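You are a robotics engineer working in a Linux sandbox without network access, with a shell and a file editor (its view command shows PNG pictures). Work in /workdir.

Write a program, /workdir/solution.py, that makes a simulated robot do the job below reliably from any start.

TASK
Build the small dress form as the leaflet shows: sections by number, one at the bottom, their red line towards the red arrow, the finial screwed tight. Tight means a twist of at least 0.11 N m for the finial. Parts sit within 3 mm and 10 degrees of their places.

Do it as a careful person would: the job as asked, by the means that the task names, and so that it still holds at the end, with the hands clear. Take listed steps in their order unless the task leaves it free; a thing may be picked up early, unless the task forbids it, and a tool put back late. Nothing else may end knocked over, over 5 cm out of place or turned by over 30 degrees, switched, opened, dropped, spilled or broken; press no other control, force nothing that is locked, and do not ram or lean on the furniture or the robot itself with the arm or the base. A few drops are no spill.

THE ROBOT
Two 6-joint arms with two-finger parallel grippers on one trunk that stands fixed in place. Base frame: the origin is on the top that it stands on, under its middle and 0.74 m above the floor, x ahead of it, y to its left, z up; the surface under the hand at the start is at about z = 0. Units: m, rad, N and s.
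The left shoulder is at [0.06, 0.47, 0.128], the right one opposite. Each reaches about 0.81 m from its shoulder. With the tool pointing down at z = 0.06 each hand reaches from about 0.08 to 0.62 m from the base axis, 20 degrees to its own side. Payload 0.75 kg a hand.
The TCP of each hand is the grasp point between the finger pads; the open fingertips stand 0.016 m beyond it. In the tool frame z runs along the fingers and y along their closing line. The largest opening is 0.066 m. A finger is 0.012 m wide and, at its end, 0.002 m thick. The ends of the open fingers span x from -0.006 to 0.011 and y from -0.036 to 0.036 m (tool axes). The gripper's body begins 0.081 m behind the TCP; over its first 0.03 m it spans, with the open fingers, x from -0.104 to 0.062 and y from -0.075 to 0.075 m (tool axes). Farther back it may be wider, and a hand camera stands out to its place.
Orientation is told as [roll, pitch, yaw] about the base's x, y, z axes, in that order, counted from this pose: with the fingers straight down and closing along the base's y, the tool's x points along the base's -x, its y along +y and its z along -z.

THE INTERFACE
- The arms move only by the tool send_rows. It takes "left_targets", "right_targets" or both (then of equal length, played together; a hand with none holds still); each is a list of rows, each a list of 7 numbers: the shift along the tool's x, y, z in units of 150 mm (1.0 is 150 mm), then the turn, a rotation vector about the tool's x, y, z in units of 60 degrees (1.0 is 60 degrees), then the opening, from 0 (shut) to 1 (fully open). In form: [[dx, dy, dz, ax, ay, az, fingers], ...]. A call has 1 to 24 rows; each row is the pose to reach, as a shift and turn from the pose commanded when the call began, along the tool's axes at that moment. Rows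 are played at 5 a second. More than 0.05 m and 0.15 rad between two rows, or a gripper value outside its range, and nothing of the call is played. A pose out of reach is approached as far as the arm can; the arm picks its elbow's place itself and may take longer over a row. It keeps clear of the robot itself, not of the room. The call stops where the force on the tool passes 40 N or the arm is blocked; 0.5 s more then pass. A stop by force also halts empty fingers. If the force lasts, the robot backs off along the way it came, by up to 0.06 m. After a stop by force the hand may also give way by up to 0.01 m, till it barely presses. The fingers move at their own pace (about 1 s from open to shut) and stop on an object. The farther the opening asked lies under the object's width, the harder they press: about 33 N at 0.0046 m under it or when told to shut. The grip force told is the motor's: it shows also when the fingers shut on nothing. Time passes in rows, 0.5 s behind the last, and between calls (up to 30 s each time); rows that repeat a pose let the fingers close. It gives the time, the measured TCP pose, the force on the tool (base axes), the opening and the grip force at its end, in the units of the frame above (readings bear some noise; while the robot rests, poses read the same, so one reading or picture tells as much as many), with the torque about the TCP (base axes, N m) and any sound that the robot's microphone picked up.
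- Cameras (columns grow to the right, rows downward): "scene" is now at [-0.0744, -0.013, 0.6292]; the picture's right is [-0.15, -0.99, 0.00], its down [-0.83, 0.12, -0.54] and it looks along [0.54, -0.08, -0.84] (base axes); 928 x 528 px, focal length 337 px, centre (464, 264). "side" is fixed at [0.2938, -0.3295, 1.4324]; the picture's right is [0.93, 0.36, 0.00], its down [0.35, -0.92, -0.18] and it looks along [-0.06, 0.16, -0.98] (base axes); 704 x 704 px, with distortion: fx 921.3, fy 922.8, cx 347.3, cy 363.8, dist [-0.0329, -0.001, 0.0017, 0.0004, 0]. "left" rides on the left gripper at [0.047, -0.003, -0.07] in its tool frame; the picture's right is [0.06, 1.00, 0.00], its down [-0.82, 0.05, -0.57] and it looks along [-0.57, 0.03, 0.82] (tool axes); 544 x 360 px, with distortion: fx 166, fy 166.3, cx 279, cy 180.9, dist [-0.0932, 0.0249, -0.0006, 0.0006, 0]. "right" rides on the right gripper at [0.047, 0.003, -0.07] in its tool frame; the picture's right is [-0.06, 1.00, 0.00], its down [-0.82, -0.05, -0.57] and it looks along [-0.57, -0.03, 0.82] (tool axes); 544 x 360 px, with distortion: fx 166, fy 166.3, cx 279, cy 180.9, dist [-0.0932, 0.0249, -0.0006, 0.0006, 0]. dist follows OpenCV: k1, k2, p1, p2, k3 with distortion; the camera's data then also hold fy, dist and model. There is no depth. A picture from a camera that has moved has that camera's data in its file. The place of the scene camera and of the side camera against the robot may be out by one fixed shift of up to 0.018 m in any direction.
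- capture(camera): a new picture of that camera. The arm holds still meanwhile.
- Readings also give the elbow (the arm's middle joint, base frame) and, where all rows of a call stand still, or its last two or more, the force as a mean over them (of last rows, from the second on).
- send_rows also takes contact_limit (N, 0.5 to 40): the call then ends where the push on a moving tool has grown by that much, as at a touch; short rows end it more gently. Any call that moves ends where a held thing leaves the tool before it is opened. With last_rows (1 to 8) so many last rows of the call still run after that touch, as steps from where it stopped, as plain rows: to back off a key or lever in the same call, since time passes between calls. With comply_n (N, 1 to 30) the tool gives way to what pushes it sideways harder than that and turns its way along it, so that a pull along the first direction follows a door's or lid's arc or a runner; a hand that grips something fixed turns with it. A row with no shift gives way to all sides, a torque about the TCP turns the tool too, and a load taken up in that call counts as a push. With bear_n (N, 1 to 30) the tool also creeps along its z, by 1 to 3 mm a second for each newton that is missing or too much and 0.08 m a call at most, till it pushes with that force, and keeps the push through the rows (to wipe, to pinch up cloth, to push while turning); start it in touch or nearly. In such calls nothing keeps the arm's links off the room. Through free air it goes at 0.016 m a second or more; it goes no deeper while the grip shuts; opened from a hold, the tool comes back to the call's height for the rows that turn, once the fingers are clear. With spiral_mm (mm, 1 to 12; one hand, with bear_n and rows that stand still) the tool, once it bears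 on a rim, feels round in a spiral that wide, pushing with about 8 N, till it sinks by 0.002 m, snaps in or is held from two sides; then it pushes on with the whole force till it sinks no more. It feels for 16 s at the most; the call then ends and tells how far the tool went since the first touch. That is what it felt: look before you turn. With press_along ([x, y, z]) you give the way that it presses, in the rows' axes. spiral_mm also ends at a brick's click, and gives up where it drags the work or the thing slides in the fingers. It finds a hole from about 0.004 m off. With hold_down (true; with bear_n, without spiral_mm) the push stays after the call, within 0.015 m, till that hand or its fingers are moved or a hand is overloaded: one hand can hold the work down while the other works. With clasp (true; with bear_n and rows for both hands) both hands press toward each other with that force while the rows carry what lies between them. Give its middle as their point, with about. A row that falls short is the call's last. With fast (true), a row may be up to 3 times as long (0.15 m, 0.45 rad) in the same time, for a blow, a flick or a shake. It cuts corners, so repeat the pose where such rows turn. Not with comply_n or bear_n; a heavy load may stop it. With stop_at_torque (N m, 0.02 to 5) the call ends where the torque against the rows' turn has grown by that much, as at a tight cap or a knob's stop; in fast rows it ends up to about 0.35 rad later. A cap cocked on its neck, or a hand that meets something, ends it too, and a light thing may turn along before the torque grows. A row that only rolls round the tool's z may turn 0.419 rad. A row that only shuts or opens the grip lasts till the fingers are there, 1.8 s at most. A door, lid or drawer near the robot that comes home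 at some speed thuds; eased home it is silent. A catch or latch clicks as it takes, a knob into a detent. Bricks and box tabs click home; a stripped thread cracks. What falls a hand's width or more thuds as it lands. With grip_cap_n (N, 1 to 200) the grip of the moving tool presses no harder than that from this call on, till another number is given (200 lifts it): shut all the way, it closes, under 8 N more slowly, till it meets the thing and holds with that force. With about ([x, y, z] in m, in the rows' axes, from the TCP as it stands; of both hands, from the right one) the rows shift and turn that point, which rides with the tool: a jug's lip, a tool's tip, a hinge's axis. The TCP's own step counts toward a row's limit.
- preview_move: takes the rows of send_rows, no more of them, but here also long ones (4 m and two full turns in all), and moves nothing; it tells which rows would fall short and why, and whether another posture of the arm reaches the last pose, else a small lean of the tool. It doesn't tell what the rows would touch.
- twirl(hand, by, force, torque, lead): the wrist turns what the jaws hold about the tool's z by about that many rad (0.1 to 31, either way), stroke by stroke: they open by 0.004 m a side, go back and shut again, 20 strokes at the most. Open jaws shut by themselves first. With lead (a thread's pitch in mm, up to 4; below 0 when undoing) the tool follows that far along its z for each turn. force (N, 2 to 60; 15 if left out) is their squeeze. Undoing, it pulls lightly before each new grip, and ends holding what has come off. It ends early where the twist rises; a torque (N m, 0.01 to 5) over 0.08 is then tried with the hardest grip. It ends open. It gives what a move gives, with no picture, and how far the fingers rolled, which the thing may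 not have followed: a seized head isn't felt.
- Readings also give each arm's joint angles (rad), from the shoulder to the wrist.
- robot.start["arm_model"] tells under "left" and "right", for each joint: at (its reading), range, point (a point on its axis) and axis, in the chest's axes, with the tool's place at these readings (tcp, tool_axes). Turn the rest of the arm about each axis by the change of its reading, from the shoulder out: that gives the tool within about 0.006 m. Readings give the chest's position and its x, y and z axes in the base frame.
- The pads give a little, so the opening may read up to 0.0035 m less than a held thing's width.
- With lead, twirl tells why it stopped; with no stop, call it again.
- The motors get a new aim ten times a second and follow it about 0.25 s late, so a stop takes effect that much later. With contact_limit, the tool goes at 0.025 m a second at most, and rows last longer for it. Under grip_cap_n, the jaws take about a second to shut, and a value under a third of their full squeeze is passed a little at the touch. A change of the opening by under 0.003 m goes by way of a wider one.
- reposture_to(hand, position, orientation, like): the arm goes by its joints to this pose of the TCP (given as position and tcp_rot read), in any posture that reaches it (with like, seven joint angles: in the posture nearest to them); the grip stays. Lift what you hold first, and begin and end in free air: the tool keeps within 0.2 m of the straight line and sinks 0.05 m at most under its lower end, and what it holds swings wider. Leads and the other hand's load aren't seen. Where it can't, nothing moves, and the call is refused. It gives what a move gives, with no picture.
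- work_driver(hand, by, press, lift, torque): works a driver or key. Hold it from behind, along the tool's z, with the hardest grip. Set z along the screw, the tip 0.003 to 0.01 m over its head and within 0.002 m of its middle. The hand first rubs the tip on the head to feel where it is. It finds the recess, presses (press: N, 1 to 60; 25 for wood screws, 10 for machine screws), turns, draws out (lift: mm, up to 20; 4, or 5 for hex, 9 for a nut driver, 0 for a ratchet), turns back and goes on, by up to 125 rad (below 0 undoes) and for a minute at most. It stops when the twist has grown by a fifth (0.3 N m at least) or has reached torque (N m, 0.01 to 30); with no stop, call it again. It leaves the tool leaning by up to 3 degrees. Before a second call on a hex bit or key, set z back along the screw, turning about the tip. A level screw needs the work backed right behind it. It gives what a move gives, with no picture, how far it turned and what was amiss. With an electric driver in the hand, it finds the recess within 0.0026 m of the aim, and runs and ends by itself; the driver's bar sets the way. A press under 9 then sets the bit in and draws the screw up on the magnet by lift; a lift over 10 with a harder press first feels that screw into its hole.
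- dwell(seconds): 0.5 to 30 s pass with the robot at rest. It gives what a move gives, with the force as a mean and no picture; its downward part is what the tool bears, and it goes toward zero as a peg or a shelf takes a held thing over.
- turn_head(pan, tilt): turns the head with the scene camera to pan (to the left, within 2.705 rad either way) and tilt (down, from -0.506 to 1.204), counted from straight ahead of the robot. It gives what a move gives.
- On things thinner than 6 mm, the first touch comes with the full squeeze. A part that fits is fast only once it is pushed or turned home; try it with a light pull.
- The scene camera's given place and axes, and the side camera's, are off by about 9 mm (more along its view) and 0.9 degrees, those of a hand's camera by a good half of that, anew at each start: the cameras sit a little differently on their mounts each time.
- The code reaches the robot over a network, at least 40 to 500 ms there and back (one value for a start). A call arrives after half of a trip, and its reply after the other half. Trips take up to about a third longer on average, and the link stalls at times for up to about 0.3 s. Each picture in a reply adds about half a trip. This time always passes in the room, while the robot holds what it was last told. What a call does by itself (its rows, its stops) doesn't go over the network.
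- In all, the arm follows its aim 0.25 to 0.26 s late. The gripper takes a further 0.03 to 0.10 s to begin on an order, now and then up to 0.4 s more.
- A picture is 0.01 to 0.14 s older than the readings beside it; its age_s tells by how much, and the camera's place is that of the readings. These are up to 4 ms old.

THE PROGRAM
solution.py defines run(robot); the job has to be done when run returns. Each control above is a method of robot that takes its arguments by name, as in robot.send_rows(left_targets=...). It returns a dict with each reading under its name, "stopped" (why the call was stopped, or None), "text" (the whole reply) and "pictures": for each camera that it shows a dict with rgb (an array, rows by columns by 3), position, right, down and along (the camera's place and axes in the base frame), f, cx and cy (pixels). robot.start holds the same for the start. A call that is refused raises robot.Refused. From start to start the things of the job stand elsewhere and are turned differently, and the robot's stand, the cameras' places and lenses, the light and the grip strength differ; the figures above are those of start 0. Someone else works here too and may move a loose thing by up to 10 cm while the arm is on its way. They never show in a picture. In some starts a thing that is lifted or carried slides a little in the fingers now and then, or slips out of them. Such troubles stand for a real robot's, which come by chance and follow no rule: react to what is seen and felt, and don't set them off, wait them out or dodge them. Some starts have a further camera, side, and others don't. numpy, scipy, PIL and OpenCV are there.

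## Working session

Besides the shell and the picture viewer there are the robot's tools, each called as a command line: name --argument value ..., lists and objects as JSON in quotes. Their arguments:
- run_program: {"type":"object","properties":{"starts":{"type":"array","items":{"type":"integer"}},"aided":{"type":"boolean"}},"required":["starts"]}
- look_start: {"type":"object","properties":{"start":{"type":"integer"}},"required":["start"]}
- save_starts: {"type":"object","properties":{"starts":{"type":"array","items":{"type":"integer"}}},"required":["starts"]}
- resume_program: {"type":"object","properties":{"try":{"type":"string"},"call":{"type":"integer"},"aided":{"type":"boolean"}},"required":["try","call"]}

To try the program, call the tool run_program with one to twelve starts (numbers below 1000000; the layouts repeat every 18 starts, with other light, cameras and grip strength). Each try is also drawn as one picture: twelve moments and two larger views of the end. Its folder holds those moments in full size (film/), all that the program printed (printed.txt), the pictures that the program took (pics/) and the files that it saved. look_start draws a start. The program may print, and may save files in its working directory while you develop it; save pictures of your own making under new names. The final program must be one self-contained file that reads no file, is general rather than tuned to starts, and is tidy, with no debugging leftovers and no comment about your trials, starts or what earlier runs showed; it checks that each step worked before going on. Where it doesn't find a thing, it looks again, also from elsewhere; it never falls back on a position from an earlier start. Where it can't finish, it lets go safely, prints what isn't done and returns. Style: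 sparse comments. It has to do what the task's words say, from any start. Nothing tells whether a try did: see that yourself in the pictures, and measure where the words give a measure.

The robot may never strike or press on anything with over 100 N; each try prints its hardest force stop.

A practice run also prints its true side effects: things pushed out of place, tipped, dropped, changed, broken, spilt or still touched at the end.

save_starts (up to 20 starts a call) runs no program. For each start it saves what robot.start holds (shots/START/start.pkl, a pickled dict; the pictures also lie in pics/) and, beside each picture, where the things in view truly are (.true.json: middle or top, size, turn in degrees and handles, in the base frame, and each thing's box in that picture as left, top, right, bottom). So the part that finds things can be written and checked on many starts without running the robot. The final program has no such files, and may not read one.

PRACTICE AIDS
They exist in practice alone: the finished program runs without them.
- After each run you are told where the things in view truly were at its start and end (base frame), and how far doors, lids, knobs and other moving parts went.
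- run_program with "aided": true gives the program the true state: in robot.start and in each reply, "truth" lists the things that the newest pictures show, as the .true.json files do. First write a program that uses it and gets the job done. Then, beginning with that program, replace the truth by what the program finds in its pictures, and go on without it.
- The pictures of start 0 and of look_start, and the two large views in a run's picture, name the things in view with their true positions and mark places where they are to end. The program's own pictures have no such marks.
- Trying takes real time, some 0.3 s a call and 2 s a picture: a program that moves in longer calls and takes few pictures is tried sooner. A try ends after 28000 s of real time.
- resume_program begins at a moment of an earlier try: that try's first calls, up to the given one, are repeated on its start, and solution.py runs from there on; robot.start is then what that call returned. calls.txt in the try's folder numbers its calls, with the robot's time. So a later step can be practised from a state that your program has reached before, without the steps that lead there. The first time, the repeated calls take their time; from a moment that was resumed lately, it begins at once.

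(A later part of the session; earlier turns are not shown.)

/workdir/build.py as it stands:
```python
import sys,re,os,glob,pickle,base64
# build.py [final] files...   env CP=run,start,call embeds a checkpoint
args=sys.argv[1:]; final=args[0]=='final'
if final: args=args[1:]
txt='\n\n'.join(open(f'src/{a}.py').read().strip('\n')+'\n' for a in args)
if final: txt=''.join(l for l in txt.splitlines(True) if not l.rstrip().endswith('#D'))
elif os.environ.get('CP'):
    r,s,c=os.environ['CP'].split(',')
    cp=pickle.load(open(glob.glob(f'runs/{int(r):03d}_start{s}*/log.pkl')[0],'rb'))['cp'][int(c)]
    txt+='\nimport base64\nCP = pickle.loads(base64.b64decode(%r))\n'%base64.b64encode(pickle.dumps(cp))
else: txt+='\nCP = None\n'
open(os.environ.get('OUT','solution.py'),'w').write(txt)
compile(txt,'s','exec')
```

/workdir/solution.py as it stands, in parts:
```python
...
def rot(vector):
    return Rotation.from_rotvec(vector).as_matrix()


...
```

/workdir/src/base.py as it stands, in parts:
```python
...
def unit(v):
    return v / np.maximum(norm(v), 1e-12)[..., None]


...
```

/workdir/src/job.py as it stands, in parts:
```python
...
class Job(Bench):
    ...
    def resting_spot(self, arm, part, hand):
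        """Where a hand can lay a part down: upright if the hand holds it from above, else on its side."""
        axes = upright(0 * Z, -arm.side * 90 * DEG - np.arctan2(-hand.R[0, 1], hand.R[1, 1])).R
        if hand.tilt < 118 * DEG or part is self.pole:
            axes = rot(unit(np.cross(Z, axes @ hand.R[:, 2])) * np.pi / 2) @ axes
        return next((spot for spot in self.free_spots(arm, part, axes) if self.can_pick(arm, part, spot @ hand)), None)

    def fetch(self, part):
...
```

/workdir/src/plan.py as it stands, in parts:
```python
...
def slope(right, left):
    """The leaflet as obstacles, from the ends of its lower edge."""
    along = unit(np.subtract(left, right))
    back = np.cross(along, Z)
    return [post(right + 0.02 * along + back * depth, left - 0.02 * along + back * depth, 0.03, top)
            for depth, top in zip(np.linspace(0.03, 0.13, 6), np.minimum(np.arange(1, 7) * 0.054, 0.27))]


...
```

```bash
cd /workdir && export OMP_NUM_THREADS=1 && python3 - <<'E'
s=open('src/job.py').read()
s=s.replace("""            axes = rot(unit(np.cross(Z, axes @ hand.R[:, 2])) * np.pi / 2) @ axes
""","""            axes = rot(unit(np.cross(Z, axes @ hand.R[:, 2])) * np.pi / 2) @ axes
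            axes = rot(Z * (arm.side * np.pi / 2 - np.arctan2(axes[1, 2], axes[0, 2]))) @ axes
""")
open('src/job.py','w').write(s)
s=open('src/plan.py').read()
s=s.replace("np.linspace(0.03, 0.13, 6)","np.linspace(0.03, 0.16, 6)")
open('src/plan.py','w').write(s)
E
(python3 dry.py 12 4 6 &  python3 dry.py 1 10 16; wait); (MOVE=1 python3 dry.py 0 1 2 3 4 5 6 7 8 & MOVE=1 python3 dry.py 9 10 11 12 13 14 15 16 17; wait) | cut -c1-400
```

```text
1 pe:l54 sr:r56> sr:r56 s1:r0> s1:r56 s2:l0> s2:l56 s3:r56 s4:l42 s5:r0> s5:r42 s6:l0> s6:l42 s7:r42 ne:l42 fl:r54 842s cpu 11
10 pe:l54 sr:r45> sr:r56 s1:r0> s1:r56 s2:l56 s3:r0> s3:r56 s4:l42 s5:r42 s6:l42 s7:r42 ne:l42 fl:r54 793s cpu 11
16 pe:l54 sr:r56 s1:r56 s2:l56 s3:r56 s4:l42 s5:r42 s6:l42 s7:r42 ne:l0> ne:l42 fl:r54 746s cpu 8
12 pe:l54 sr:r56 s1:r56 s2:l0> s2:l56 s3:r56 s4:l0> s4:l42 s5:r42 s6:l42 s7:r0> s7:r42 ne:l42 fl:r90> fl:r45> fl:r54 851s cpu 10
4 pe:l54 sr:r56 s1:r56 s2:l56 s3:r56 s4:l42 s5:r42 s6:l42 s7:r42 ne:l42 fl:r56> fl:r54 745s cpu 9
6 pe:l54 sr:r56> sr:r56 s1:r0> s1:r56 s2:l0> s2:l56 s3:r56 s4:l0> s4:l42 s5:r0> s5:r42 s6:l0> s6:l42 s7:r0> s7:r42 ne:l42 fl:r45> fl:r54 922s cpu 13
9 pe:l54 sr:r56 s1:r56 s2:l0> s2:l56 s3:r56 s4:l42 s5:r0> s5:r42 s6:l0> s6:l42 s7:r42 ne:l42 fl:r54 795s cpu 9
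10 pe:l54 sr:r34> sr:r56 s1:r0> s1:r56 s2:l0> s2:l56 s3:r0> s3:r56 s4:l42 s5:r42 s6:l42 s7:r0> s7:r42 ne:l42 fl:r54 849s cpu 11
11 pe:l54 sr:r56 s1:r56 s2:l0> s2:l56 s3:r0> s3:r56 s4:l42 s5:r42 s6:l42 s7:r42 ne:l42 fl:r54 776s cpu 8
12 pe:l54 sr:r56 s1:r56 s2:l0> s2:l56 s3:r0> s3:r56 s4:l42 s5:r0> s5:r42 s6:l42 s7:r42 ne:l42 fl:r90> fl:r45> fl:r54 854s cpu 12
13 pe:l54 sr:r56 s1:r56 s2:l56 s3:r0> s3:r56 s4:l42 s5:r42 s6:l42 s7:r42 ne:l42 fl:r54 744s cpu 8
14 pe:l54 sr:r56 s1:r56 s2:l0> s2:l56 s3:r56 s4:l0> s4:l42 s5:r42 s6:l42 s7:r42 ne:l42 fl:r54 786s cpu 9
15 pe:l54 sr:r56 s1:r0> s1:r56 s2:l0> s2:l56 s3:r0> s3:r56 s4:l42 s5:r42 s6:l42 s7:r42 ne:l42 fl:r54 785s cpu 9
16 pe:l54 sr:r56 s1:r56 s2:l0> s2:l56 s3:r0> s3:r56 s4:l42 s5:r42 s6:l42 s7:r0> s7:r42 ne:l0> ne:l42 fl:r54 818s cpu 9
17 pe:l54 sr:r56 s1:r0> s1:r56 s2:l0> s2:l56 s3:r56 s4:l42 s5:r42 s6:l42 s7:r0> s7:r42 ne:l42 fl:r54 797s cpu 8
0 pe:l54 sr:r56 s1:r0> s1:r56 s2:l0> s2:l56 s3:r0> s3:r56 s4:l42 s5:r42 s6:l42 s7:r42 ne:l42 fl:r54 780s cpu 9
1 pe:l54 sr:r56> sr:r56 s1:r56 s2:l56 s3:r0> s3:r56 s4:l42 s5:r0> s5:r42 s6:l0> s6:l42 s7:r56 ne:l42 fl:r54 831s cpu 12
2 pe:l54 sr:r56 s1:r56 s2:l0> s2:l56 s3:r56 s4:l42 s5:r42 s6:l0> s6:l42 s7:r42 ne:l42 fl:r56> fl:r54 778s cpu 9
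3 pe:l54 sr:r56 s1:r0> s1:r56 s2:l56 s3:r0> s3:r56 s4:l0> s4:l42 s5:r42 s6:l42 s7:r0> s7:r42 ne:l42 fl:r45> fl:r54 847s cpu 11
4 pe:l54 sr:r56 s1:r0> s1:r56 s2:l0> s2:l56 s3:l0> s3:l56 s4:l42 s5:r42 s6:l0> s6:l42 s7:r15> s7:r42 ne:l42 fl:r56> fl:r54 852s cpu 12
5 pe:l54 sr:r56 s1:r0> s1:r56 s2:l56 s3:r0> s3:r56 s4:l42 s5:r42 s6:l42 s7:r0> s7:r42 ne:l42 fl:r54 795s cpu 10
6 pe:l54 sr:r56> sr:r56 s1:r56 s2:l0> s2:l56 s3:r0> s3:r56 s4:l42 s5:r42 s6:l0> s6:l42 s7:r15> s7:r42 ne:l42 fl:r45> fl:r54 863s cpu 11
7 pe:l54 sr:r56 s1:r0> s1:r56 s2:l0> s2:l56 s3:r56 s4:l42 s5:r42 s6:l42 s7:r42 ne:l42 fl:r54 772s cpu 9
8 pe:l54 sr:r56 s1:r56 s2:l0> s2:l56 s3:r0> s3:r56 s4:l42 s5:r0> s5:r42 s6:l0> s6:l42 s7:r0> s7:r42 ne:l42 fl:r54 828s cpu 10
```

```bash
cd /workdir && python3 build.py base dbg arm kit see plan job x0
```

```text
(no output)
```

run_program --starts '[8,12,1]' --aided true

```text
start 8: the program crashed; ended at 291 s after 120 calls; force stops 0; side effects: none; picture: runs/018_start8/film.png
truly, at the start (base frame, m): wooden spacer middle [0.201, -0.324, 0.029], turned 134.0 degrees; thigh section middle [0.355, -0.205, 0.02], turned 125.0 degrees; hip section middle [0.214, 0.233, 0.02], turned 115.0 degrees; belly section middle [0.349, -0.107, 0.02], turned 173.0 degrees; waist section middle [0.411, 0.461, 0.02], turned -82.0 degrees; rib section middle [0.257, -0.234, 0.02], turned -105.0 degrees; bust section middle [0.206, 0.386, 0.02], turned -168.0 degrees; shoulder section middle [0.197, -0.064, 0.02], turned -176.0 degrees; neck piece middle [0.352, 0.269, 0.018], turned -51.0 degrees; square pole middle [0.402, 0.21, 0.133], turned -90.0 degrees; finial middle [0.349, -0.311, 0.025], turned 42.0 degrees; form foot middle [0.282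, 0.05, 0.026], turned -90.0 degrees; dress form kit board middle [0.332, 0.05, 0.022], turned -90.0 degrees
truly, at the end (base frame, m): wooden spacer middle [0.281, 0.05, 0.063], turned 89.0 degrees; thigh section middle [0.247, -0.072, 0.03], turned -127.0 degrees; hip section middle [0.214, 0.233, 0.02], turned 115.0 degrees; belly section middle [0.349, -0.107, 0.02], turned 172.0 degrees; waist section middle [0.411, 0.461, 0.02], turned -82.0 degrees; rib section middle [0.257, -0.234, 0.02], turned -105.0 degrees; bust section middle [0.206, 0.386, 0.02], turned -168.0 degrees; shoulder section middle [0.196, -0.065, 0.02], turned -176.0 degrees; neck piece middle [0.352, 0.269, 0.018], turned -51.0 degrees; square pole middle [0.282, 0.05, 0.143], turned -90.0 degrees; finial middle [0.349, -0.311, 0.025], turned 42.0 degrees
 0.41 <-1.1 -0.4 -0.0 y-1 t0/0>
  97   226s v31 survey finial 0.39 <-51.3 815.7 -11.4 t90/0>
  99   232s v31 left look [0.0 -1.0 -0.1 | 0.2 -0.1 0.0] rest [0.0 -0.6 -0.2 | 0.1 -0.0 0.0]
  99   232s v32 survey section 7 0.33 <0.6 0.1 -0.1 y2 t0/0>
 101   236s v32 left look [-0.5 1.0 1.2 | -0.2 -0.1 0.1] rest [-0.2 0.6 0.5 | -0.1 -0.0 0.1]
 101   236s v33 survey section 4 0.30 <-169.6 -548.6 -0.0 y-41 t0/0>
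 103   240s v33 left look [0.2 -1.2 1.9 | 0.0 0.0 0.1] rest [0.0 -0.6 1.4 | -0.0 -0.0 0.1]
 105   244s v34 left look [-0.1 -0.8 -0.2 | 0.1 -0.1 0.0] rest [-0.0 -0.6 -0.1 | 0.0 -0.1 0.0]
 110   254s v36 right look [0.6 0.5 0.1 | -0.1 -0.0 0.1] rest [0.2 0.2 -0.1 | -0.1 -0.0 0.0]
 110   254s v37 survey neck piece 0.37 <184.1 -430.1 -9.1 t0/0>
 112   261s v37 right look [-0.1 -0.8 -0.3 | 0.2 -0.0 -0.1] rest [-0.1 -0.5 -0.2 | 0.1 -0.1 -0.1]
 112   261s v38 survey section 4 0.32 <-201.9 -73.4 0.1 y-86 t0/0>
 114   267s v38 right look [0.0 -0.5 -0.5 | 0.1 0.1 -0.1] rest [-0.1 -0.3 -0.3 | 0.1 0.1 -0.1]
 114   267s v39 survey section 1 0.42 <-40.4 455.6 -10.1 y-40 t0/26>
 114   267s v39 survey section 4 0.31 <-1.0 2.3 0.2 y6 t0/0>
 114   267s v39 survey finial 0.34 <-211.2 290.8 -11.5 t90/0>
 116   275s v39 right look [0.2 0.9 1.3 | -0.1 0.2 -0.1] rest [0.0 0.4 0.8 | -0.0 0.1 -0.1]
 116   275s v40 survey section 1 0.39 <-39.1 453.9 -10.1 y-38 t0/26>
 116   275s v40 survey section 4 0.31 <-0.6 -0.0 0.1 y4 t0/0>
 116   275s v40 survey finial 0.38 <-426.1 671.6 -11.6 t90/0>
 118   283s v40 right look [-0.9 -0.6 -0.5 | 0.1 -0.3 0.0] rest [-0.5 -0.4 -0.3 | 0.0 -0.1 0.0]
 118   283s v41 survey section 2 0.40 <-0.5 1.6 -0.1 y-5 t0/0>
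 118   283s v41 survey section 7 0.36 <0.5 0.1 -0.1 y-5 t0/0>
 118   283s v41 survey section 1 0.34 <-40.0 452.3 -10.1 y-44 t0/26>
Traceback (most recent call last):
  File "solution.py", line 1466, in run
    try: main(Spy(robot))
         ~~~~^^^^^^^^^^^^
  File "solution.py", line 1461, in main
    job.fit(part)
    ~~~~~~~^^^^^^
  File "solution.py", line 1396, in fit
    arm = self.fetch(part)
  File "solution.py", line 1206, in fetch
    self.search(part)
    ~~~~~~~~~~~^^^^^^
  File "solution.py", line 1112, in search
    raise Lost(f'the {part.name} is not to be found')
<run_path>.Lost: the section 1 is not to be found

start 12: the program crashed; ended at 197 s after 88 calls; force stops 0; side effects: df thigh is still touched; picture: runs/018_start12/film.png
truly, at the start (base frame, m): wooden spacer middle [0.326, -0.491, 0.02], turned -1.0 degrees; thigh section middle [0.38, -0.266, 0.02], turned -50.0 degrees; hip section middle [0.327, 0.149, 0.02], turned 117.0 degrees; belly section middle [0.366, -0.142, 0.02], turned -88.0 degrees; waist section middle [0.377, 0.351, 0.02], turned 159.0 degrees; rib section middle [0.198, -0.331, 0.02], turned 16.0 degrees; bust section middle [0.21, 0.334, 0.02], turned 112.0 degrees; shoulder section middle [0.25, -0.207, 0.02], turned 95.0 degrees; neck piece middle [0.23, 0.158, 0.018], turned -137.0 degrees; square pole middle [0.402, 0.16, 0.133], turned -90.0 degrees; finial middle [0.491, -0.363, 0.014], turned 92.0 degrees; form foot middle [0.282, 0.0, 0.026], turned -90.0 degrees; dress form kit board middle [0.332, 0.0, 0.022], turned -90.0 degrees; dress form leaflet middle [0.604, -0.062, 0.133], turned -85.0 degrees
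truly, at the end (base frame, m): wooden spacer middle [0.281, 0.0, 0.063], turned -2.0 degrees; thigh section middle [0.28, -0.001, 0.315], turned -90.0 degrees; hip section middle [0.327, 0.149, 0.02], turned 117.0 degrees; belly section middle [0.366, -0.142, 0.02], turned -88.0 degrees; waist section middle [0.377, 0.351, 0.02], turned 159.0 degrees; rib section middle [0.198, -0.331, 0.02], turned 16.0 degrees; bust section middle [0.21, 0.334, 0.02], turned 112.0 degrees; shoulder section middle [0.25, -0.207, 0.02], turned 95.0 degrees; neck piece middle [0.23, 0.158, 0.018], turned -137.0 degrees; square pole middle [0.282, 0.0, 0.143], turned -90.0 degrees; finial middle [0.491, -0.363, 0.014], turned 92.0 degrees; form foot middle [0.282, 0.0, 0.026], turned -90.0 degrees; dress form kit board middle [0.332, 0.0, 0.022], turned -90.0 degrees; dress form leaflet middle [0.604, -0.062, 0.133], turned -85.0 degrees
s v26 CHECKPOINT section 1
  79   178s v26    >> preview_move {} every row is in reach
  79   178s v26 plan section 1 [46.3 -266.6 19.9] yaw -49.3 tilt 0.1 right lean 56 spot None
  81   184s v26 right look [0.0 -0.2 0.7 | 0.1 -0.0 -0.1] rest [0.0 -0.2 0.4 | 0.0 0.0 -0.1]
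  81   184s v27 inspect section 1 0.64 0.62 <-0.5 0.6 -0.0 y0 t0/0> own <-1.1 1.2 -0.4 y-0 t0/0>
  84   190s v27 gripped 54.2 [-1.0 -0.9 -0.9] <-0.3 -0.1 -0.0 y0 t0/0>
  87   196s v27 right look [2.6 1.0 1.9 | -0.3 0.2 0.3] rest [0.0 -0.1 0.0 | -0.1 0.0 0.0]
  88   196s v29 in hand 0.36 [1.4 -0.5 -0.3 | 1.9 0.4 1.1] err <1.7 -0.2 -0.7 y1 t1/1> gap 54.2
Traceback (most recent call last):
  File "solution.py", line 1466, in run
    try: main(Spy(robot))
         ~~~~^^^^^^^^^^^^
  File "solution.py", line 1461, in main
    job.fit(part)
    ~~~~~~~^^^^^^
  File "solution.py", line 1404, in fit
    self.stack(arm, part)
    ~~~~~~~~~~^^^^^^^^^^^
  File "solution.py", line 1333, in stack
    self.thread(arm, part, 0.022 if part.height > 0.02 else 0.005)
    ~~~~~~~~~~~^^^^^^^^^^^^^^^^^^^^^^^^^^^^^^^^^^^^^^^^^^^^^^^^^^^
  File "solution.py", line 1318, in thread
    over.p[:2] = self.find_tip(self.pole.views + [view])[:2] + np.array([x, y]) * 0.002
                 ~~~~~~~~~~~~~^^^^^^^^^^^^^^^^^^^^^^^^^^
  File "solution.py", line 1293, in find_tip
    quality, pose = fit_edges([(view, pole_edges(low, POLE - 0.002)) for view in views], foot, [0, 0, 0, 0.02, 0.02, 0])
                    ~~~~~~~~~^^^^^^^^^^^^^^^^^^^^^^^^^^^^^^^^^^^^^^^^^^^^^^^^^^^^^^^^^^^^^^^^^^^^^^^^^^^^^^^^^^^^^^^^^^^
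  File "solution.py", line 725, in fit_edges
    table, points, across = evidence(view, pose, outline, scope * (0.004 + 2.5 * max(*spread[:3], 0.002)), 101)
                            ~~~~~~~~^^^^^^^^^^^^^^^^^^^^^^^^^^^^^^^^^^^^^^^^^^^^^^^^^^^^^^^^^^^^^^^^^^^^^^^^^^^
  File "solution.py", line 693, in evidence
    points, tangents, kinds = outline(pose.inv(view.pose.p))
                              ~~~~~~~^^^^^^^^^^^^^^^^^^^^^^^
  File "solution.py", line 645, in outline
    return edges(eye, shank(eye, max(low, 0.003), high) + lower_end * (low == 0))
                                                          ~~~~~~~~~~^~~~~~~~~~~~
TypeError: can't multiply sequence by non-int of type 'numpy.bool'

start 1: the program crashed; ended at 371 s after 218 calls; force stops 0; side effects: df thigh is still touched; picture: runs/018_start1/film.png
truly, at the start (base frame, m): wooden spacer middle [0.449, -0.227, 0.015], turned 92.0 degrees; thigh section middle [0.297, -0.266, 0.02], turned 78.0 degrees; hip section middle [0.242, 0.19, 0.02], turned -36.0 degrees; belly section middle [0.301, -0.154, 0.02], turned -121.0 degrees; waist section middle [0.322, 0.302, 0.02], turned 179.0 degrees; rib section middle [0.138, -0.234, 0.019], turned -145.0 degrees; bust section middle [0.136, 0.314, 0.019], turned 145.0 degrees; shoulder section middle [0.163, -0.117, 0.02], turned 139.0 degrees; neck piece middle [0.264, 0.357, 0.018], turned -175.0 degrees; square pole middle [0.352, 0.21, 0.133], turned -90.0 degrees; finial middle [0.373, -0.379, 0.025], turned -52.0 degrees; form foot middle [0.232, 0.05, 0.026], turned -90.0 degrees; dress form kit board middle [0.282, 0.05, 0.022], turned -90.0 degrees; dress form leaflet middle [0.565, 0.159, 0.133], turned -92.0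 degrees
truly, at the end (base frame, m): wooden spacer middle [0.231, 0.05, 0.063], turned 172.0 degrees; thigh section middle [0.233, 0.046, 0.318], turned -90.0 degrees; hip section middle [0.242, 0.19, 0.02], turned -36.0 degrees; belly section middle [0.302, -0.154, 0.02], turned -121.0 degrees; waist section middle [0.322, 0.302, 0.02], turned 179.0 degrees; rib section middle [0.138, -0.234, 0.019], turned -145.0 degrees; bust section middle [0.136, 0.314, 0.019], turned 145.0 degrees; shoulder section middle [0.158, -0.123, 0.02], turned 136.0 degrees; neck piece middle [0.264, 0.357, 0.018], turned -175.0 degrees; square pole middle [0.232, 0.05, 0.143], turned -90.0 degrees; finial middle [0.373, -0.379, 0.025], turned -52.0 degrees; form foot middle [0.232, 0.05, 0.026], turned -90.0 degrees; dress form kit board middle [0.282, 0.05, 0.022], turned -90.0 degrees; dress form leaflet middle [0.565, 0.159, 0.133], turned -92.0 degrees
5s v36 CHECKPOINT section 1
 209   355s v36    >> preview_move {} every row is in reach
 209   355s v36 plan section 1 [-90.0 -120.0 20.0] yaw -90.2 tilt 0.0 right lean 56 spot None
 211   360s v36 right look [-1.2 -1.1 0.2 | -0.0 0.3 0.2] rest [-0.9 -0.4 0.2 | 0.0 0.1 0.1]
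 211   360s v37 inspect section 1 0.66 0.66 <-0.3 0.2 0.0 y0 t0/0> own <-0.3 0.4 0.0 y0 t0/0>
 214   365s v37 gripped 54.2 [2.0 -0.4 -0.6] <0.4 0.3 0.0 y-0 t1/0>
 217   371s v37 right look [6.0 0.8 2.1 | -0.4 0.5 0.4] rest [0.3 -0.1 -0.2 | -0.1 -0.0 -0.1]
 218   371s v39 in hand 0.32 [1.9 -1.6 0.3 | -0.7 1.1 0.1] err <2.5 -0.3 -1.0 y-0 t1/1> gap 54.2
Traceback (most recent call last):
  File "solution.py", line 1466, in run
    try: main(Spy(robot))
         ~~~~^^^^^^^^^^^^
  File "solution.py", line 1461, in main
    job.fit(part)
    ~~~~~~~^^^^^^
  File "solution.py", line 1404, in fit
    self.stack(arm, part)
    ~~~~~~~~~~^^^^^^^^^^^
  File "solution.py", line 1333, in stack
    self.thread(arm, part, 0.022 if part.height > 0.02 else 0.005)
    ~~~~~~~~~~~^^^^^^^^^^^^^^^^^^^^^^^^^^^^^^^^^^^^^^^^^^^^^^^^^^^
  File "solution.py", line 1318, in thread
    over.p[:2] = self.find_tip(self.pole.views + [view])[:2] + np.array([x, y]) * 0.002
                 ~~~~~~~~~~~~~^^^^^^^^^^^^^^^^^^^^^^^^^^
  File "solution.py", line 1293, in find_tip
    quality, pose = fit_edges([(view, pole_edges(low, POLE - 0.002)) for view in views], foot, [0, 0, 0, 0.02, 0.02, 0])
                    ~~~~~~~~~^^^^^^^^^^^^^^^^^^^^^^^^^^^^^^^^^^^^^^^^^^^^^^^^^^^^^^^^^^^^^^^^^^^^^^^^^^^^^^^^^^^^^^^^^^^
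  File "solution.py", line 725, in fit_edges
    table, points, across = evidence(view, pose, outline, scope * (0.004 + 2.5 * max(*spread[:3], 0.002)), 101)
                            ~~~~~~~~^^^^^^^^^^^^^^^^^^^^^^^^^^^^^^^^^^^^^^^^^^^^^^^^^^^^^^^^^^^^^^^^^^^^^^^^^^^
  File "solution.py", line 693, in evidence
    points, tangents, kinds = outline(pose.inv(view.pose.p))
                              ~~~~~~~^^^^^^^^^^^^^^^^^^^^^^^
  File "solution.py", line 645, in outline
    return edges(eye, shank(eye, max(low, 0.003), high) + lower_end * (low == 0))
                                                          ~~~~~~~~~~^~~~~~~~~~~~
TypeError: can't multiply sequence by non-int of type 'numpy.bool'
```

```bash
cd /workdir; grep -v "settle\|look \[" runs/018_start8/printed.txt | head -70 | cut -c1-220
```

```text
   5     8s v4 socket [-50.0 0.4 43.0] yaw -89.6 tilt 0.0 holder [70.9 160.6 9.0] yaw 0.0 tilt 0.0 leaflet ['[198.6 -279.8 0.0]', '[206.4 144.6 0.0]']
   5     8s v4 survey section 1 0.70 <0.8 0.4 -0.0 y1 t0/0>
   5     8s v4 survey section 3 0.69 <0.5 0.2 -0.1 y-1 t0/0>
   5     8s v4 survey finial 0.78 <-0.1 0.8 0.0 t0/0>
   5     8s v4 survey section 6 0.68 <0.9 0.4 -0.1 y-1 t0/0>
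   5     8s v4 survey section 5 0.67 <0.8 0.5 0.0 y1 t0/0>
   5     8s v4 survey neck piece 0.77 <0.5 0.0 -0.1 t0/0>
   5     8s v4 survey section 2 0.66 <0.3 0.4 -0.1 y-1 t0/0>
   5     8s v4 survey section 4 0.61 <-0.0 0.4 -0.0 y-0 t0/0>
   5     8s v4 survey spacer 0.69 <0.4 0.4 -0.2 t0/0>
  32    90s v16 CHECKPOINT pole
  33    90s v16    >> preview_move {} every row is in reach
  33    90s v16 plan pole [70.9 160.6 132.5] yaw 0.0 tilt 0.0 left lean 54 spot None
  38   102s v17 gripped 9.2 [1.0 -0.9 -0.2] <-0.2 0.9 -0.5 t0/0>
  43   108s v19 pole end [1.9 0.7 22.1 | -0.7 -0.3 0.1] moved [-0.5 0.7 -2.3 | -0.0 0.4 -0.0] 0.64 <0.3 0.6 -1.4 t1/1>
  46   116s v19 left probe [0.4 0.4 -8.1 | 0.2 -0.3 0.0] at [-49.9 3.5 103.4] lag [1.6 -1.1 6.0 | -0.5 -0.6 -0.0] F [ 0.2 -0.4  4.3] T [ 0.02  0.09 -0.24] gap 9.2
  47   118s v19 left push [0.6 0.2 -26.1 | 0.1 0.1 0.4] at [-49.2 3.3 85.4] lag [2.5 -1.6 7.9 | -0.5 -0.3 0.4] F [-2.5  3.3  6.7] T [ 0.24 -0.14  0.14] gap 9.2
  53   129s v21 PLACED pole 0.58 [0.0 0.0 0.0 | 0.0 0.2 -0.0] true <0.0 -0.4 -0.5 t0/0> pole (true [-50.0 0.0 143.0] yaw -89 tilt 0)
  53   129s v21 CHECKPOINT spacer
  54   129s v21    >> preview_move {} every row is in reach
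  54   129s v21 plan spacer [-130.6 -373.6 28.8] yaw 0.6 tilt 0.1 right lean 56 spot None
  56   136s v22 inspect spacer 0.62 0.55 <0.1 0.6 -0.2 t0/0> own <-0.3 1.0 -0.7 t0/0>
  59   142s v22 gripped 28.8 [0.8 1.4 -0.0] <0.2 0.7 -0.2 t0/0>
  63   149s v24 in hand 0.57 [0.1 0.2 0.1 | 1.0 -0.2 0.0] err <0.5 0.2 0.5 t1/2> gap 28.8
  63   149s v24 tip 0.60 [1.1 -0.3 224.0] err [1.1 0.1 1.0]
  65   154s v24 probe [-0.6 -0.7 -12.0 | -0.1 0.3 0.2] [ 8.4 13.4  3.3] <0.5 0.4 -0.0 t0/1>
  66   156s v24 probe [0.6 -2.0 -27.9 | 0.0 -0.0 0.0] [3.4 4.9 4.5] <0.6 0.1 0.1 t0/1>
  67   161s v24 low [0.9 0.2 13.4 | 0.5 -0.1 0.1] [ 1.3 -0.2  3.5] <0.9 0.6 0.4 t1/1>
  69   166s v24 seated [-0.5 1.0 0.4 | 0.3 0.0 0.0] [-1.1  0.8  6.5] <0.5 0.4 0.4 t0/1>
  75   177s v26 PLACED spacer 0.52 [-0.0 0.4 0.4 | 0.0 0.0 0.0] true <-1.0 -0.4 -0.0 t0/0> pole (true [-50.0 0.0 143.0] yaw -90 tilt 0)
  75   177s v26 CHECKPOINT section 1
  76   177s v26    >> preview_move {} every row is in reach
  76   177s v26 plan section 1 [25.4 -253.5 20.0] yaw 125.9 tilt 0.1 right lean 0 spot [-90.0 -120.0 20.0] yaw -129.6 tilt 0.0
  78   184s v27 inspect section 1 0.69 0.68 <0.8 0.3 -0.1 y1 t0/0> own <0.7 0.2 -0.2 y1 t0/0>
  82   193s v27 gripped 54.0 [1.4 0.8 0.1] <0.4 0.8 -0.1 y1 t0/0>
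  85   202s v27 set down [5.1 7.3 13.9 | 2.0 -0.8 -0.1] <1.6 2.0 -2.1 y0 t2/26>
  86   204s v27    >> send_rows {} right hand out of reach, approached as far as the arm can: row 1 (row 1: the arm can't take that pose from this posture; short by 0.0 m and 0.052 rad)
Trying again: the right arm stopped short (out of reach).
  86   204s v27 TROUBLE (true [-84.0 -118.0 31.0] yaw -126 tilt 22)
  90   216s v27 CHECKPOINT section 1
  95   222s v30 survey section 7 0.58 <0.9 0.2 -0.1 y-3 t0/0>
  95   222s v30 survey section 1 0.34 <11.1 -1.2 -10.1 y13 t0/26>
  97   226s v31 survey section 2 0.41 <-1.1 -0.4 -0.0 y-1 t0/0>
  97   226s v31 survey finial 0.39 <-51.3 815.7 -11.4 t90/0>
  99   232s v32 survey section 7 0.33 <0.6 0.1 -0.1 y2 t0/0>
 101   236s v33 survey section 4 0.30 <-169.6 -548.6 -0.0 y-41 t0/0>
 110   254s v37 survey neck piece 0.37 <184.1 -430.1 -9.1 t0/0>
 112   261s v38 survey section 4 0.32 <-201.9 -73.4 0.1 y-86 t0/0>
 114   267s v39 survey section 1 0.42 <-40.4 455.6 -10.1 y-40 t0/26>
 114   267s v39 survey section 4 0.31 <-1.0 2.3 0.2 y6 t0/0>
 114   267s v39 survey finial 0.34 <-211.2 290.8 -11.5 t90/0>
 116   275s v40 survey section 1 0.39 <-39.1 453.9 -10.1 y-38 t0/26>
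 116   275s v40 survey section 4 0.31 <-0.6 -0.0 0.1 y4 t0/0>
 116   275s v40 survey finial 0.38 <-426.1 671.6 -11.6 t90/0>
 118   283s v41 survey section 2 0.40 <-0.5 1.6 -0.1 y-5 t0/0>
 118   283s v41 survey section 7 0.36 <0.5 0.1 -0.1 y-5 t0/0>
 118   283s v41 survey section 1 0.34 <-40.0 452.3 -10.1 y-44 t0/26>
Traceback (most recent call last):
  File "solution.py", line 1466, in run
    try: main(Spy(robot))
         ~~~~^^^^^^^^^^^^
  File "solution.py", line 1461, in main
    job.fit(part)
    ~~~~~~~^^^^^^
  File "solution.py", line 1396, in fit
    arm = self.fetch(part)
```

```bash
cd /workdir && grep -v "settle\|look \[" runs/018_start1/printed.txt | head -90 | cut -c1-220
```

```text
   5     9s v4 socket [-50.1 0.2 43.0] yaw -90.2 tilt 0.0 holder [70.8 160.3 9.0] yaw 0.0 tilt 0.0 leaflet ['[194.3 -97.7 0.0]', '[202.2 329.2 0.0]']
   5     9s v4 survey section 5 0.76 <0.8 -0.3 -0.9 y2 t19/18>
   5     9s v4 survey finial 0.83 <-0.4 0.9 0.1 t0/0>
   5     9s v4 survey section 2 0.71 <1.0 0.2 -0.1 y-1 t0/0>
   5     9s v4 survey section 4 0.70 <0.5 -0.6 -0.0 y-0 t0/0>
   5     9s v4 survey section 6 0.68 <0.5 0.6 -0.2 y0 t13/12>
   5     9s v4 survey section 3 0.68 <0.5 0.3 -0.1 y-0 t0/0>
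   5     9s v4 survey neck piece 0.77 <0.5 0.1 -0.1 t0/0>
   5     9s v4 survey section 1 0.67 <0.3 -0.4 -0.0 y1 t0/0>
   5     9s v4 survey spacer 0.68 <-7.8 2.9 7.0 t100/90>
  32    88s v16 CHECKPOINT pole
  33    88s v16    >> preview_move {} every row is in reach
  33    88s v16 plan pole [70.8 160.3 132.5] yaw 0.0 tilt 0.0 left lean 54 spot None
  38    99s v17 gripped 9.0 [-1.0 0.2 -0.3] <-0.7 0.4 -0.5 t0/0>
  43   104s v19 pole end [2.1 -0.6 18.7 | -0.4 -0.7 0.0] moved [-0.3 0.2 -2.4 | 0.1 0.3 -0.0] 0.61 <0.6 0.3 -1.8 t1/1>
  45   109s v19 left probe [-0.1 -1.5 -7.1 | -0.1 -0.1 0.1] at [-50.3 3.4 102.7] lag [1.1 -3.1 6.9 | -0.8 -0.4 0.0] F [1.  0.5 3. ] T [-0.03  0.06 -0.26] gap 9.0
  46   111s v19 left push [0.6 -1.8 -26.2 | -0.3 0.0 0.5] at [-49.4 3.4 83.6] lag [1.4 -3.6 7.3 | -0.9 -0.5 0.4] F [-1.7  4.4  7.5] T [ 0.36 -0.11  0.07] gap 9.0
  52   121s v21 PLACED pole 0.57 [0.0 0.0 0.0 | -0.1 0.4 0.0] true <0.1 -0.2 -0.5 t0/0> pole (true [-50.0 0.0 143.0] yaw -90 tilt 0)
  52   121s v21 CHECKPOINT spacer
  53   121s v21    >> preview_move {} every row is in reach
  53   121s v21 plan spacer [159.2 -274.1 22.0] yaw 178.3 tilt 100.2 right lean 90 spot [-60.0 -150.0 24.0] yaw -0.0 tilt 90.0
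  55   127s v22 inspect spacer 0.70 0.60 <-0.4 0.3 -0.3 t90/90> own <-0.3 0.3 -0.5 t90/90>
  56   127s v22    >> preview_move {} every row is in reach
  56   127s v22 plan spacer [166.6 -276.7 14.7] yaw 90.8 tilt 90.0 right lean 56 spot [-60.0 -120.0 29.0] yaw 90.2 tilt 0.0
  58   131s v23 inspect spacer 0.67 0.61 <-0.5 0.3 -0.0 t90/90> own <-0.8 0.3 0.3 t90/90>
  61   137s v23 gripped 28.7 [1.0 0.8 -0.8] <-0.5 -0.5 -0.0 t90/90>
  65   148s v23 set down [-0.0 0.0 0.2 | 0.6 -0.2 0.0] <1.0 -4.0 0.2 t1/1>
  68   150s v23    >> preview_move {} every row is in reach
  68   150s v23 plan spacer [-60.0 -120.0 29.0] yaw 90.2 tilt 0.0 right lean 56 spot None
  70   155s v24 inspect spacer 0.66 0.66 <-0.4 0.0 -0.2 t0/0> own <-0.5 0.0 -0.3 t0/0>
  73   160s v24 gripped 28.7 [0.5 0.5 -0.5] <-0.3 0.5 -0.2 t0/0>
  77   167s v26 in hand 0.53 [0.5 -0.7 0.5 | 0.6 0.1 0.0] err <0.7 0.0 -0.4 t1/1> gap 28.7
  77   167s v26 tip 0.59 [1.4 -0.3 224.0] err [1.4 -0.2 1.0]
  80   174s v26 probe [-1.3 0.1 -12.3 | -0.3 0.2 -0.2] [0.9 1.  3.6] <1.1 -0.1 -0.3 t0/1>
  81   176s v26 probe [-0.6 0.5 -29.0 | -0.5 -0.0 -0.1] [-0.6 -0.4  3.3] <0.8 0.3 0.0 t1/2>
  82   180s v26 low [2.2 0.9 8.3 | -0.3 -0.2 -0.5] [0.5 1.4 3.4] <1.1 0.1 0.3 t0/1>
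  84   184s v26 seated [0.0 0.1 0.5 | 0.2 0.3 -0.1] [-1.5 -5.9  7.4] <1.0 0.3 0.5 t0/1>
  90   195s v28 PLACED spacer 0.56 [-0.8 0.0 0.8 | 0.0 0.0 0.0] true <-0.9 -0.2 -0.0 t0/0> pole (true [-50.0 0.0 143.0] yaw -90 tilt 0)
  90   195s v28 CHECKPOINT section 1
  91   195s v28    >> preview_move {} every row is in reach
  91   195s v28 plan section 1 [17.2 -316.7 20.0] yaw 78.9 tilt 0.1 right lean 0 spot [-90.0 -120.0 20.0] yaw -90.2 tilt 0.0
  93   199s v29 inspect section 1 0.71 0.76 <0.4 0.8 -0.3 y1 t0/0> own <0.5 0.9 -0.5 y0 t0/0>
  96   205s v29 gripped 53.6 [0.5 1.6 -0.3] <1.0 0.5 -0.3 y1 t0/0>
 100   217s v29 set down [0.5 2.3 1.2 | 0.2 -0.0 0.1] <-0.6 0.3 -0.8 y1 t0/0>
 103   219s v29    >> preview_move {} right hand would fall short: row 12, 13, 14, 15, 16 (row 12: joint 6 at its end (1 is at the shoulder); short by 0.009 m and 2.653 rad; another posture of the arm reaches the last po
 103   219s v29 rejected right lean 56
 104   219s v29    >> preview_move {} right hand would fall short: row 12, 13, 14, 15, 16 (row 12: joint 6 at its end (1 is at the shoulder); short by 0.009 m and 2.653 rad; another posture of the arm reaches the last po
 104   219s v29 rejected right lean 56
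 105   219s v29    >> preview_move {} right hand would fall short: row 16, 17, 18, 19 (row 16: joint 6 at its end (1 is at the shoulder); short by 0.028 m and 2.915 rad; another posture of the arm reaches the last pose)
 105   219s v29 rejected right lean 0
 106   219s v29    >> preview_move {} every row is in reach
 106   219s v29 plan section 1 [-90.0 -120.0 20.0] yaw -90.2 tilt 0.0 right lean 0 spot [-90.0 -120.0 20.0] yaw -90.2 tilt 0.0
 108   222s v30 inspect section 1 0.75 0.75 <0.8 -0.3 -0.4 y-0 t0/0> own <0.8 -0.3 -0.6 y0 t0/0>
 112   230s v30 gripped 53.6 [0.2 0.0 0.2] <-0.3 -0.3 -0.4 y-0 t1/0>
 115   235s v30 set down [-1.0 1.5 2.1 | 0.4 -0.0 0.3] <-0.1 -0.4 -0.9 y0 t0/1>
 118   238s v30    >> preview_move {} right hand would fall short: row 12, 13, 14, 15, 16 (row 12: joint 6 at its end (1 is at the shoulder); short by 0.009 m and 2.653 rad; another posture of the arm reaches the last po
 118   238s v30 rejected right lean 56
 119   238s v30    >> preview_move {} right hand would fall short: row 12, 13, 14, 15, 16 (row 12: joint 6 at its end (1 is at the shoulder); short by 0.009 m and 2.653 rad; another posture of the arm reaches the last po
 119   238s v30 rejected right lean 56
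 120   238s v30    >> preview_move {} right hand would fall short: row 16, 17, 18, 19 (row 16: joint 6 at its end (1 is at the shoulder); short by 0.028 m and 2.915 rad; another posture of the arm reaches the last pose)
 120   238s v30 rejected right lean 0
 121   238s v30    >> preview_move {} every row is in reach
 121   238s v30 plan section 1 [-90.0 -120.0 20.0] yaw -90.2 tilt 0.0 right lean 0 spot [-90.0 -120.0 20.0] yaw -90.2 tilt 0.0
 123   240s v31 inspect section 1 0.76 0.76 <-0.1 -0.0 -0.3 y0 t0/0> own <-0.1 -0.1 -0.5 y-0 t0/0>
 126   246s v31 gripped 53.6 [0.2 -1.2 -0.2] <0.2 0.0 -0.3 y-0 t0/0>
 129   251s v31 set down [1.8 1.1 0.1 | -0.1 -0.2 0.2] <0.7 0.1 0.1 y0 t0/0>
 132   254s v31    >> preview_move {} right hand would fall short: row 12, 13, 14, 15, 16 (row 12: joint 6 at its end (1 is at the shoulder); short by 0.009 m and 2.653 rad; another posture of the arm reaches the last po
 132   254s v31 rejected right lean 56
 133   254s v31    >> preview_move {} right hand would fall short: row 12, 13, 14, 15, 16 (row 12: joint 6 at its end (1 is at the shoulder); short by 0.009 m and 2.653 rad; another posture of the arm reaches the last po
 133   254s v31 rejected right lean 56
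 134   254s v31    >> preview_move {} right hand would fall short: row 16, 17, 18, 19 (row 16: joint 6 at its end (1 is at the shoulder); short by 0.028 m and 2.915 rad; another posture of the arm reaches the last pose)
 134   254s v31 rejected right lean 0
 135   254s v31    >> preview_move {} every row is in reach
 135   254s v31 plan section 1 [-90.0 -120.0 20.0] yaw -90.2 tilt 0.0 right lean 0 spot [-90.0 -120.0 20.0] yaw -90.2 tilt 0.0
 137   257s v32 inspect section 1 0.75 0.76 <0.6 -0.1 -0.4 y0 t0/0> own <0.6 -0.1 -0.5 y0 t0/0>
 141   265s v32 gripped 53.6 [0.0 -0.1 0.0] <-0.3 -0.1 -0.4 y-0 t0/0>
 144   270s v32 set down [0.7 -0.2 -0.6 | 0.2 -0.1 -0.3] <0.6 -0.2 -0.6 y1 t0/0>
 147   273s v32    >> preview_move {} right hand would fall short: row 12, 13, 14, 15, 16 (row 12: joint 6 at its end (1 is at the shoulder); short by 0.009 m and 2.653 rad; another posture of the arm reaches the last po
 147   273s v32 rejected right lean 56
 148   273s v32    >> preview_move {} right hand would fall short: row 12, 13, 14, 15, 16 (row 12: joint 6 at its end (1 is at the shoulder); short by 0.009 m and 2.653 rad; another posture of the arm reaches the last po
 148   273s v32 rejected right lean 56
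 149   273s v32    >> preview_move {} right hand would fall short: row 16, 17, 18, 19 (row 16: joint 6 at its end (1 is at the shoulder); short by 0.028 m and 2.915 rad; another posture of the arm reaches the last pose)
 149   273s v32 rejected right lean 0
 150   273s v32    >> preview_move {} every row is in reach
 150   273s v32 plan section 1 [-90.0 -120.0 20.0] yaw -90.2 tilt 0.0 right lean 0 spot [-90.0 -120.0 20.0] yaw -90.2 tilt 0.0
 152   276s v33 inspect section 1 0.75 0.75 <0.7 0.2 -0.3 y1 t0/0> own <0.7 0.1 -0.5 y1 t0/0>
 156   283s v33 gripped 53.6 [0.1 0.5 1.0] <0.2 0.2 -0.3 y1 t0/0>
 159   288s v33 set down [-0.3 0.3 -0.1 | 0.1 -0.2 0.3] <-0.4 0.3 -0.1 y0 t0/0>
 162   291s v33    >> preview_move {} right hand would fall short: row 12, 13, 14, 15, 16 (row 12: joint 6 at its end (1 is at the shoulder); short by 0.009 m and 2.653 rad; another posture of the arm reaches the last po
 162   291s v33 rejected right lean 56
```

```bash
cd /workdir && grep ">>" runs/018_start1/printed.txt | grep -v "every row" | cut -c20-420 | sort | uniq -c | sort -rn | head; grep -v "settle\|look \[" runs/018_start12/printed.txt | head -40 | cut -c1-200
```

```text
     14 >> preview_move {} right hand would fall short: row 12, 13, 14, 15, 16 (row 12: joint 6 at its end (1 is at the shoulder); short by 0.009 m and 2.653 rad; another posture of the arm reaches the last pose)
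      4 >> preview_move {} right hand would fall short: row 16, 17, 18, 19 (row 16: joint 6 at its end (1 is at the shoulder); short by 0.028 m and 2.915 rad; another posture of the arm reaches the last pose)
      2 >> preview_move {} right hand would fall short: row 17, 18, 19 (row 17: joint 6 at its end (1 is at the shoulder); short by 0.023 m and 2.862 rad; another posture of the arm reaches the last pose)
      1 >> preview_move {} right hand would fall short: row 16, 17, 18, 19 (row 16: joint 6 at its end (1 is at the shoulder); short by 0.027 m and 2.915 rad; another posture of the arm reaches the last pose)
   5     9s v4 socket [-49.9 0.2 43.0] yaw -89.9 tilt 0.0 holder [70.9 160.5 9.0] yaw 0.0 tilt 0.0 leaflet False
   5     9s v4 survey section 4 0.69 <1.0 -0.2 -0.0 y1 t0/0>
   5     9s v4 survey section 3 0.69 <-0.4 0.2 -0.1 y0 t0/0>
   5     9s v4 survey section 1 0.68 <-0.3 0.6 -0.1 y1 t0/0>
   5     9s v4 survey finial 0.77 <0.1 0.9 -0.5 t90/90>
   5     9s v4 survey section 6 0.67 <0.5 0.5 -0.0 y1 t0/0>
   5     9s v4 survey section 2 0.67 <0.2 0.2 0.0 y-1 t0/0>
   5     9s v4 survey neck piece 0.76 <0.4 0.2 -0.0 t0/0>
   5     9s v4 survey section 5 0.65 <0.8 -0.3 0.0 y-1 t0/0>
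   5     9s v4 survey section 7 0.63 <0.3 -0.1 -0.1 y-0 t0/0>
   5     9s v4 survey spacer 0.72 <0.1 -0.1 -0.3 t0/0>
  32    87s v16 CHECKPOINT pole
  33    87s v16    >> preview_move {} every row is in reach
  33    87s v16 plan pole [70.9 160.5 132.5] yaw 0.0 tilt 0.0 left lean 54 spot None
  38    99s v17 gripped 9.0 [-0.7 -0.4 -0.5] <-0.1 0.1 -0.5 t0/0>
  43   105s v19 pole end [3.2 -1.7 23.9 | -0.9 -0.6 0.3] moved [-0.0 0.0 -3.6 | -0.2 0.1 0.0] 0.62 <0.9 -0.6 -2.7 t1/1>
  47   115s v19 left probe [-0.1 0.2 -7.4 | -0.0 -0.1 -0.3] at [-50.1 4.5 103.9] lag [1.3 -0.9 7.3 | -0.7 -0.5 -0.3] F [0.4 0.3 3.1] T [-0.05  0.09 -0.22] gap 9.0
  48   117s v19 left push [0.1 0.2 -27.3 | -0.1 0.1 -0.1] at [-49.7 4.6 84.0] lag [1.8 -1.1 7.4 | -0.8 -0.3 -0.1] F [0.9 0.1 4.5] T [ 0.08  0.01 -0.22] gap 9.0
  54   128s v21 PLACED pole 0.58 [0.0 0.0 0.0 | 0.2 0.2 0.0] true <-0.1 -0.2 -0.5 t0/0> pole (true [-50.0 0.0 143.0] yaw -90 tilt 0)
  54   128s v21 CHECKPOINT spacer
  55   128s v21    >> preview_move {} every row is in reach
  55   128s v21 plan spacer [-5.9 -491.1 19.7] yaw 1.0 tilt 0.2 right lean 56 spot None
  57   134s v22 inspect spacer 0.67 0.58 <0.1 -0.0 -0.0 t0/0> own <0.2 -0.1 0.1 t0/0>
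  60   140s v22 gripped 28.8 [1.5 -0.3 0.2] <-0.2 -0.0 -0.0 t0/0>
  64   147s v24 in hand 0.55 [1.2 -0.8 0.2 | 0.3 0.3 -0.0] err <1.8 -0.4 -0.4 t1/2> gap 28.8
  64   147s v24 tip 0.59 [1.0 -1.0 224.0] err [1.1 -0.8 1.0]
  67   154s v24 probe [-0.2 0.8 -10.4 | -0.0 -0.1 -0.3] [ 1.1 -0.4  3.4] <1.8 0.0 -0.4 t0/1>
  68   156s v24 probe [-0.5 0.2 -28.4 | 0.1 0.1 -0.2] [0.7 1.2 4.6] <1.6 -0.6 -0.4 t0/1>
  69   161s v24 low [2.1 1.4 9.3 | -0.0 -0.2 -0.5] [0.9 0.7 3.5] <1.2 0.6 0.3 t0/1>
  72   168s v24 seated [-0.5 0.8 0.3 | 0.3 0.2 0.2] [-1.2 -0.9  6.6] <0.6 1.0 0.3 t0/0>
  78   178s v26 PLACED spacer 0.52 [-1.0 -0.2 1.4 | 0.0 0.0 0.0] true <-1.1 -0.2 -0.0 t0/0> pole (true [-50.0 0.0 143.0] yaw -90 tilt 0)
  78   178s v26 CHECKPOINT section 1
  79   178s v26    >> preview_move {} every row is in reach
  79   178s v26 plan section 1 [46.3 -266.6 19.9] yaw -49.3 tilt 0.1 right lean 56 spot None
  81   184s v27 inspect section 1 0.64 0.62 <-0.5 0.6 -0.0 y0 t0/0> own <-1.1 1.2 -0.4 y-0 t0/0>
  84   190s v27 gripped 54.2 [-1.0 -0.9 -0.9] <-0.3 -0.1 -0.0 y0 t0/0>
  88   196s v29 in hand 0.36 [1.4 -0.5 -0.3 | 1.9 0.4 1.1] err <1.7 -0.2 -0.7 y1 t1/1> gap 54.2
Traceback (most recent call last):
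```

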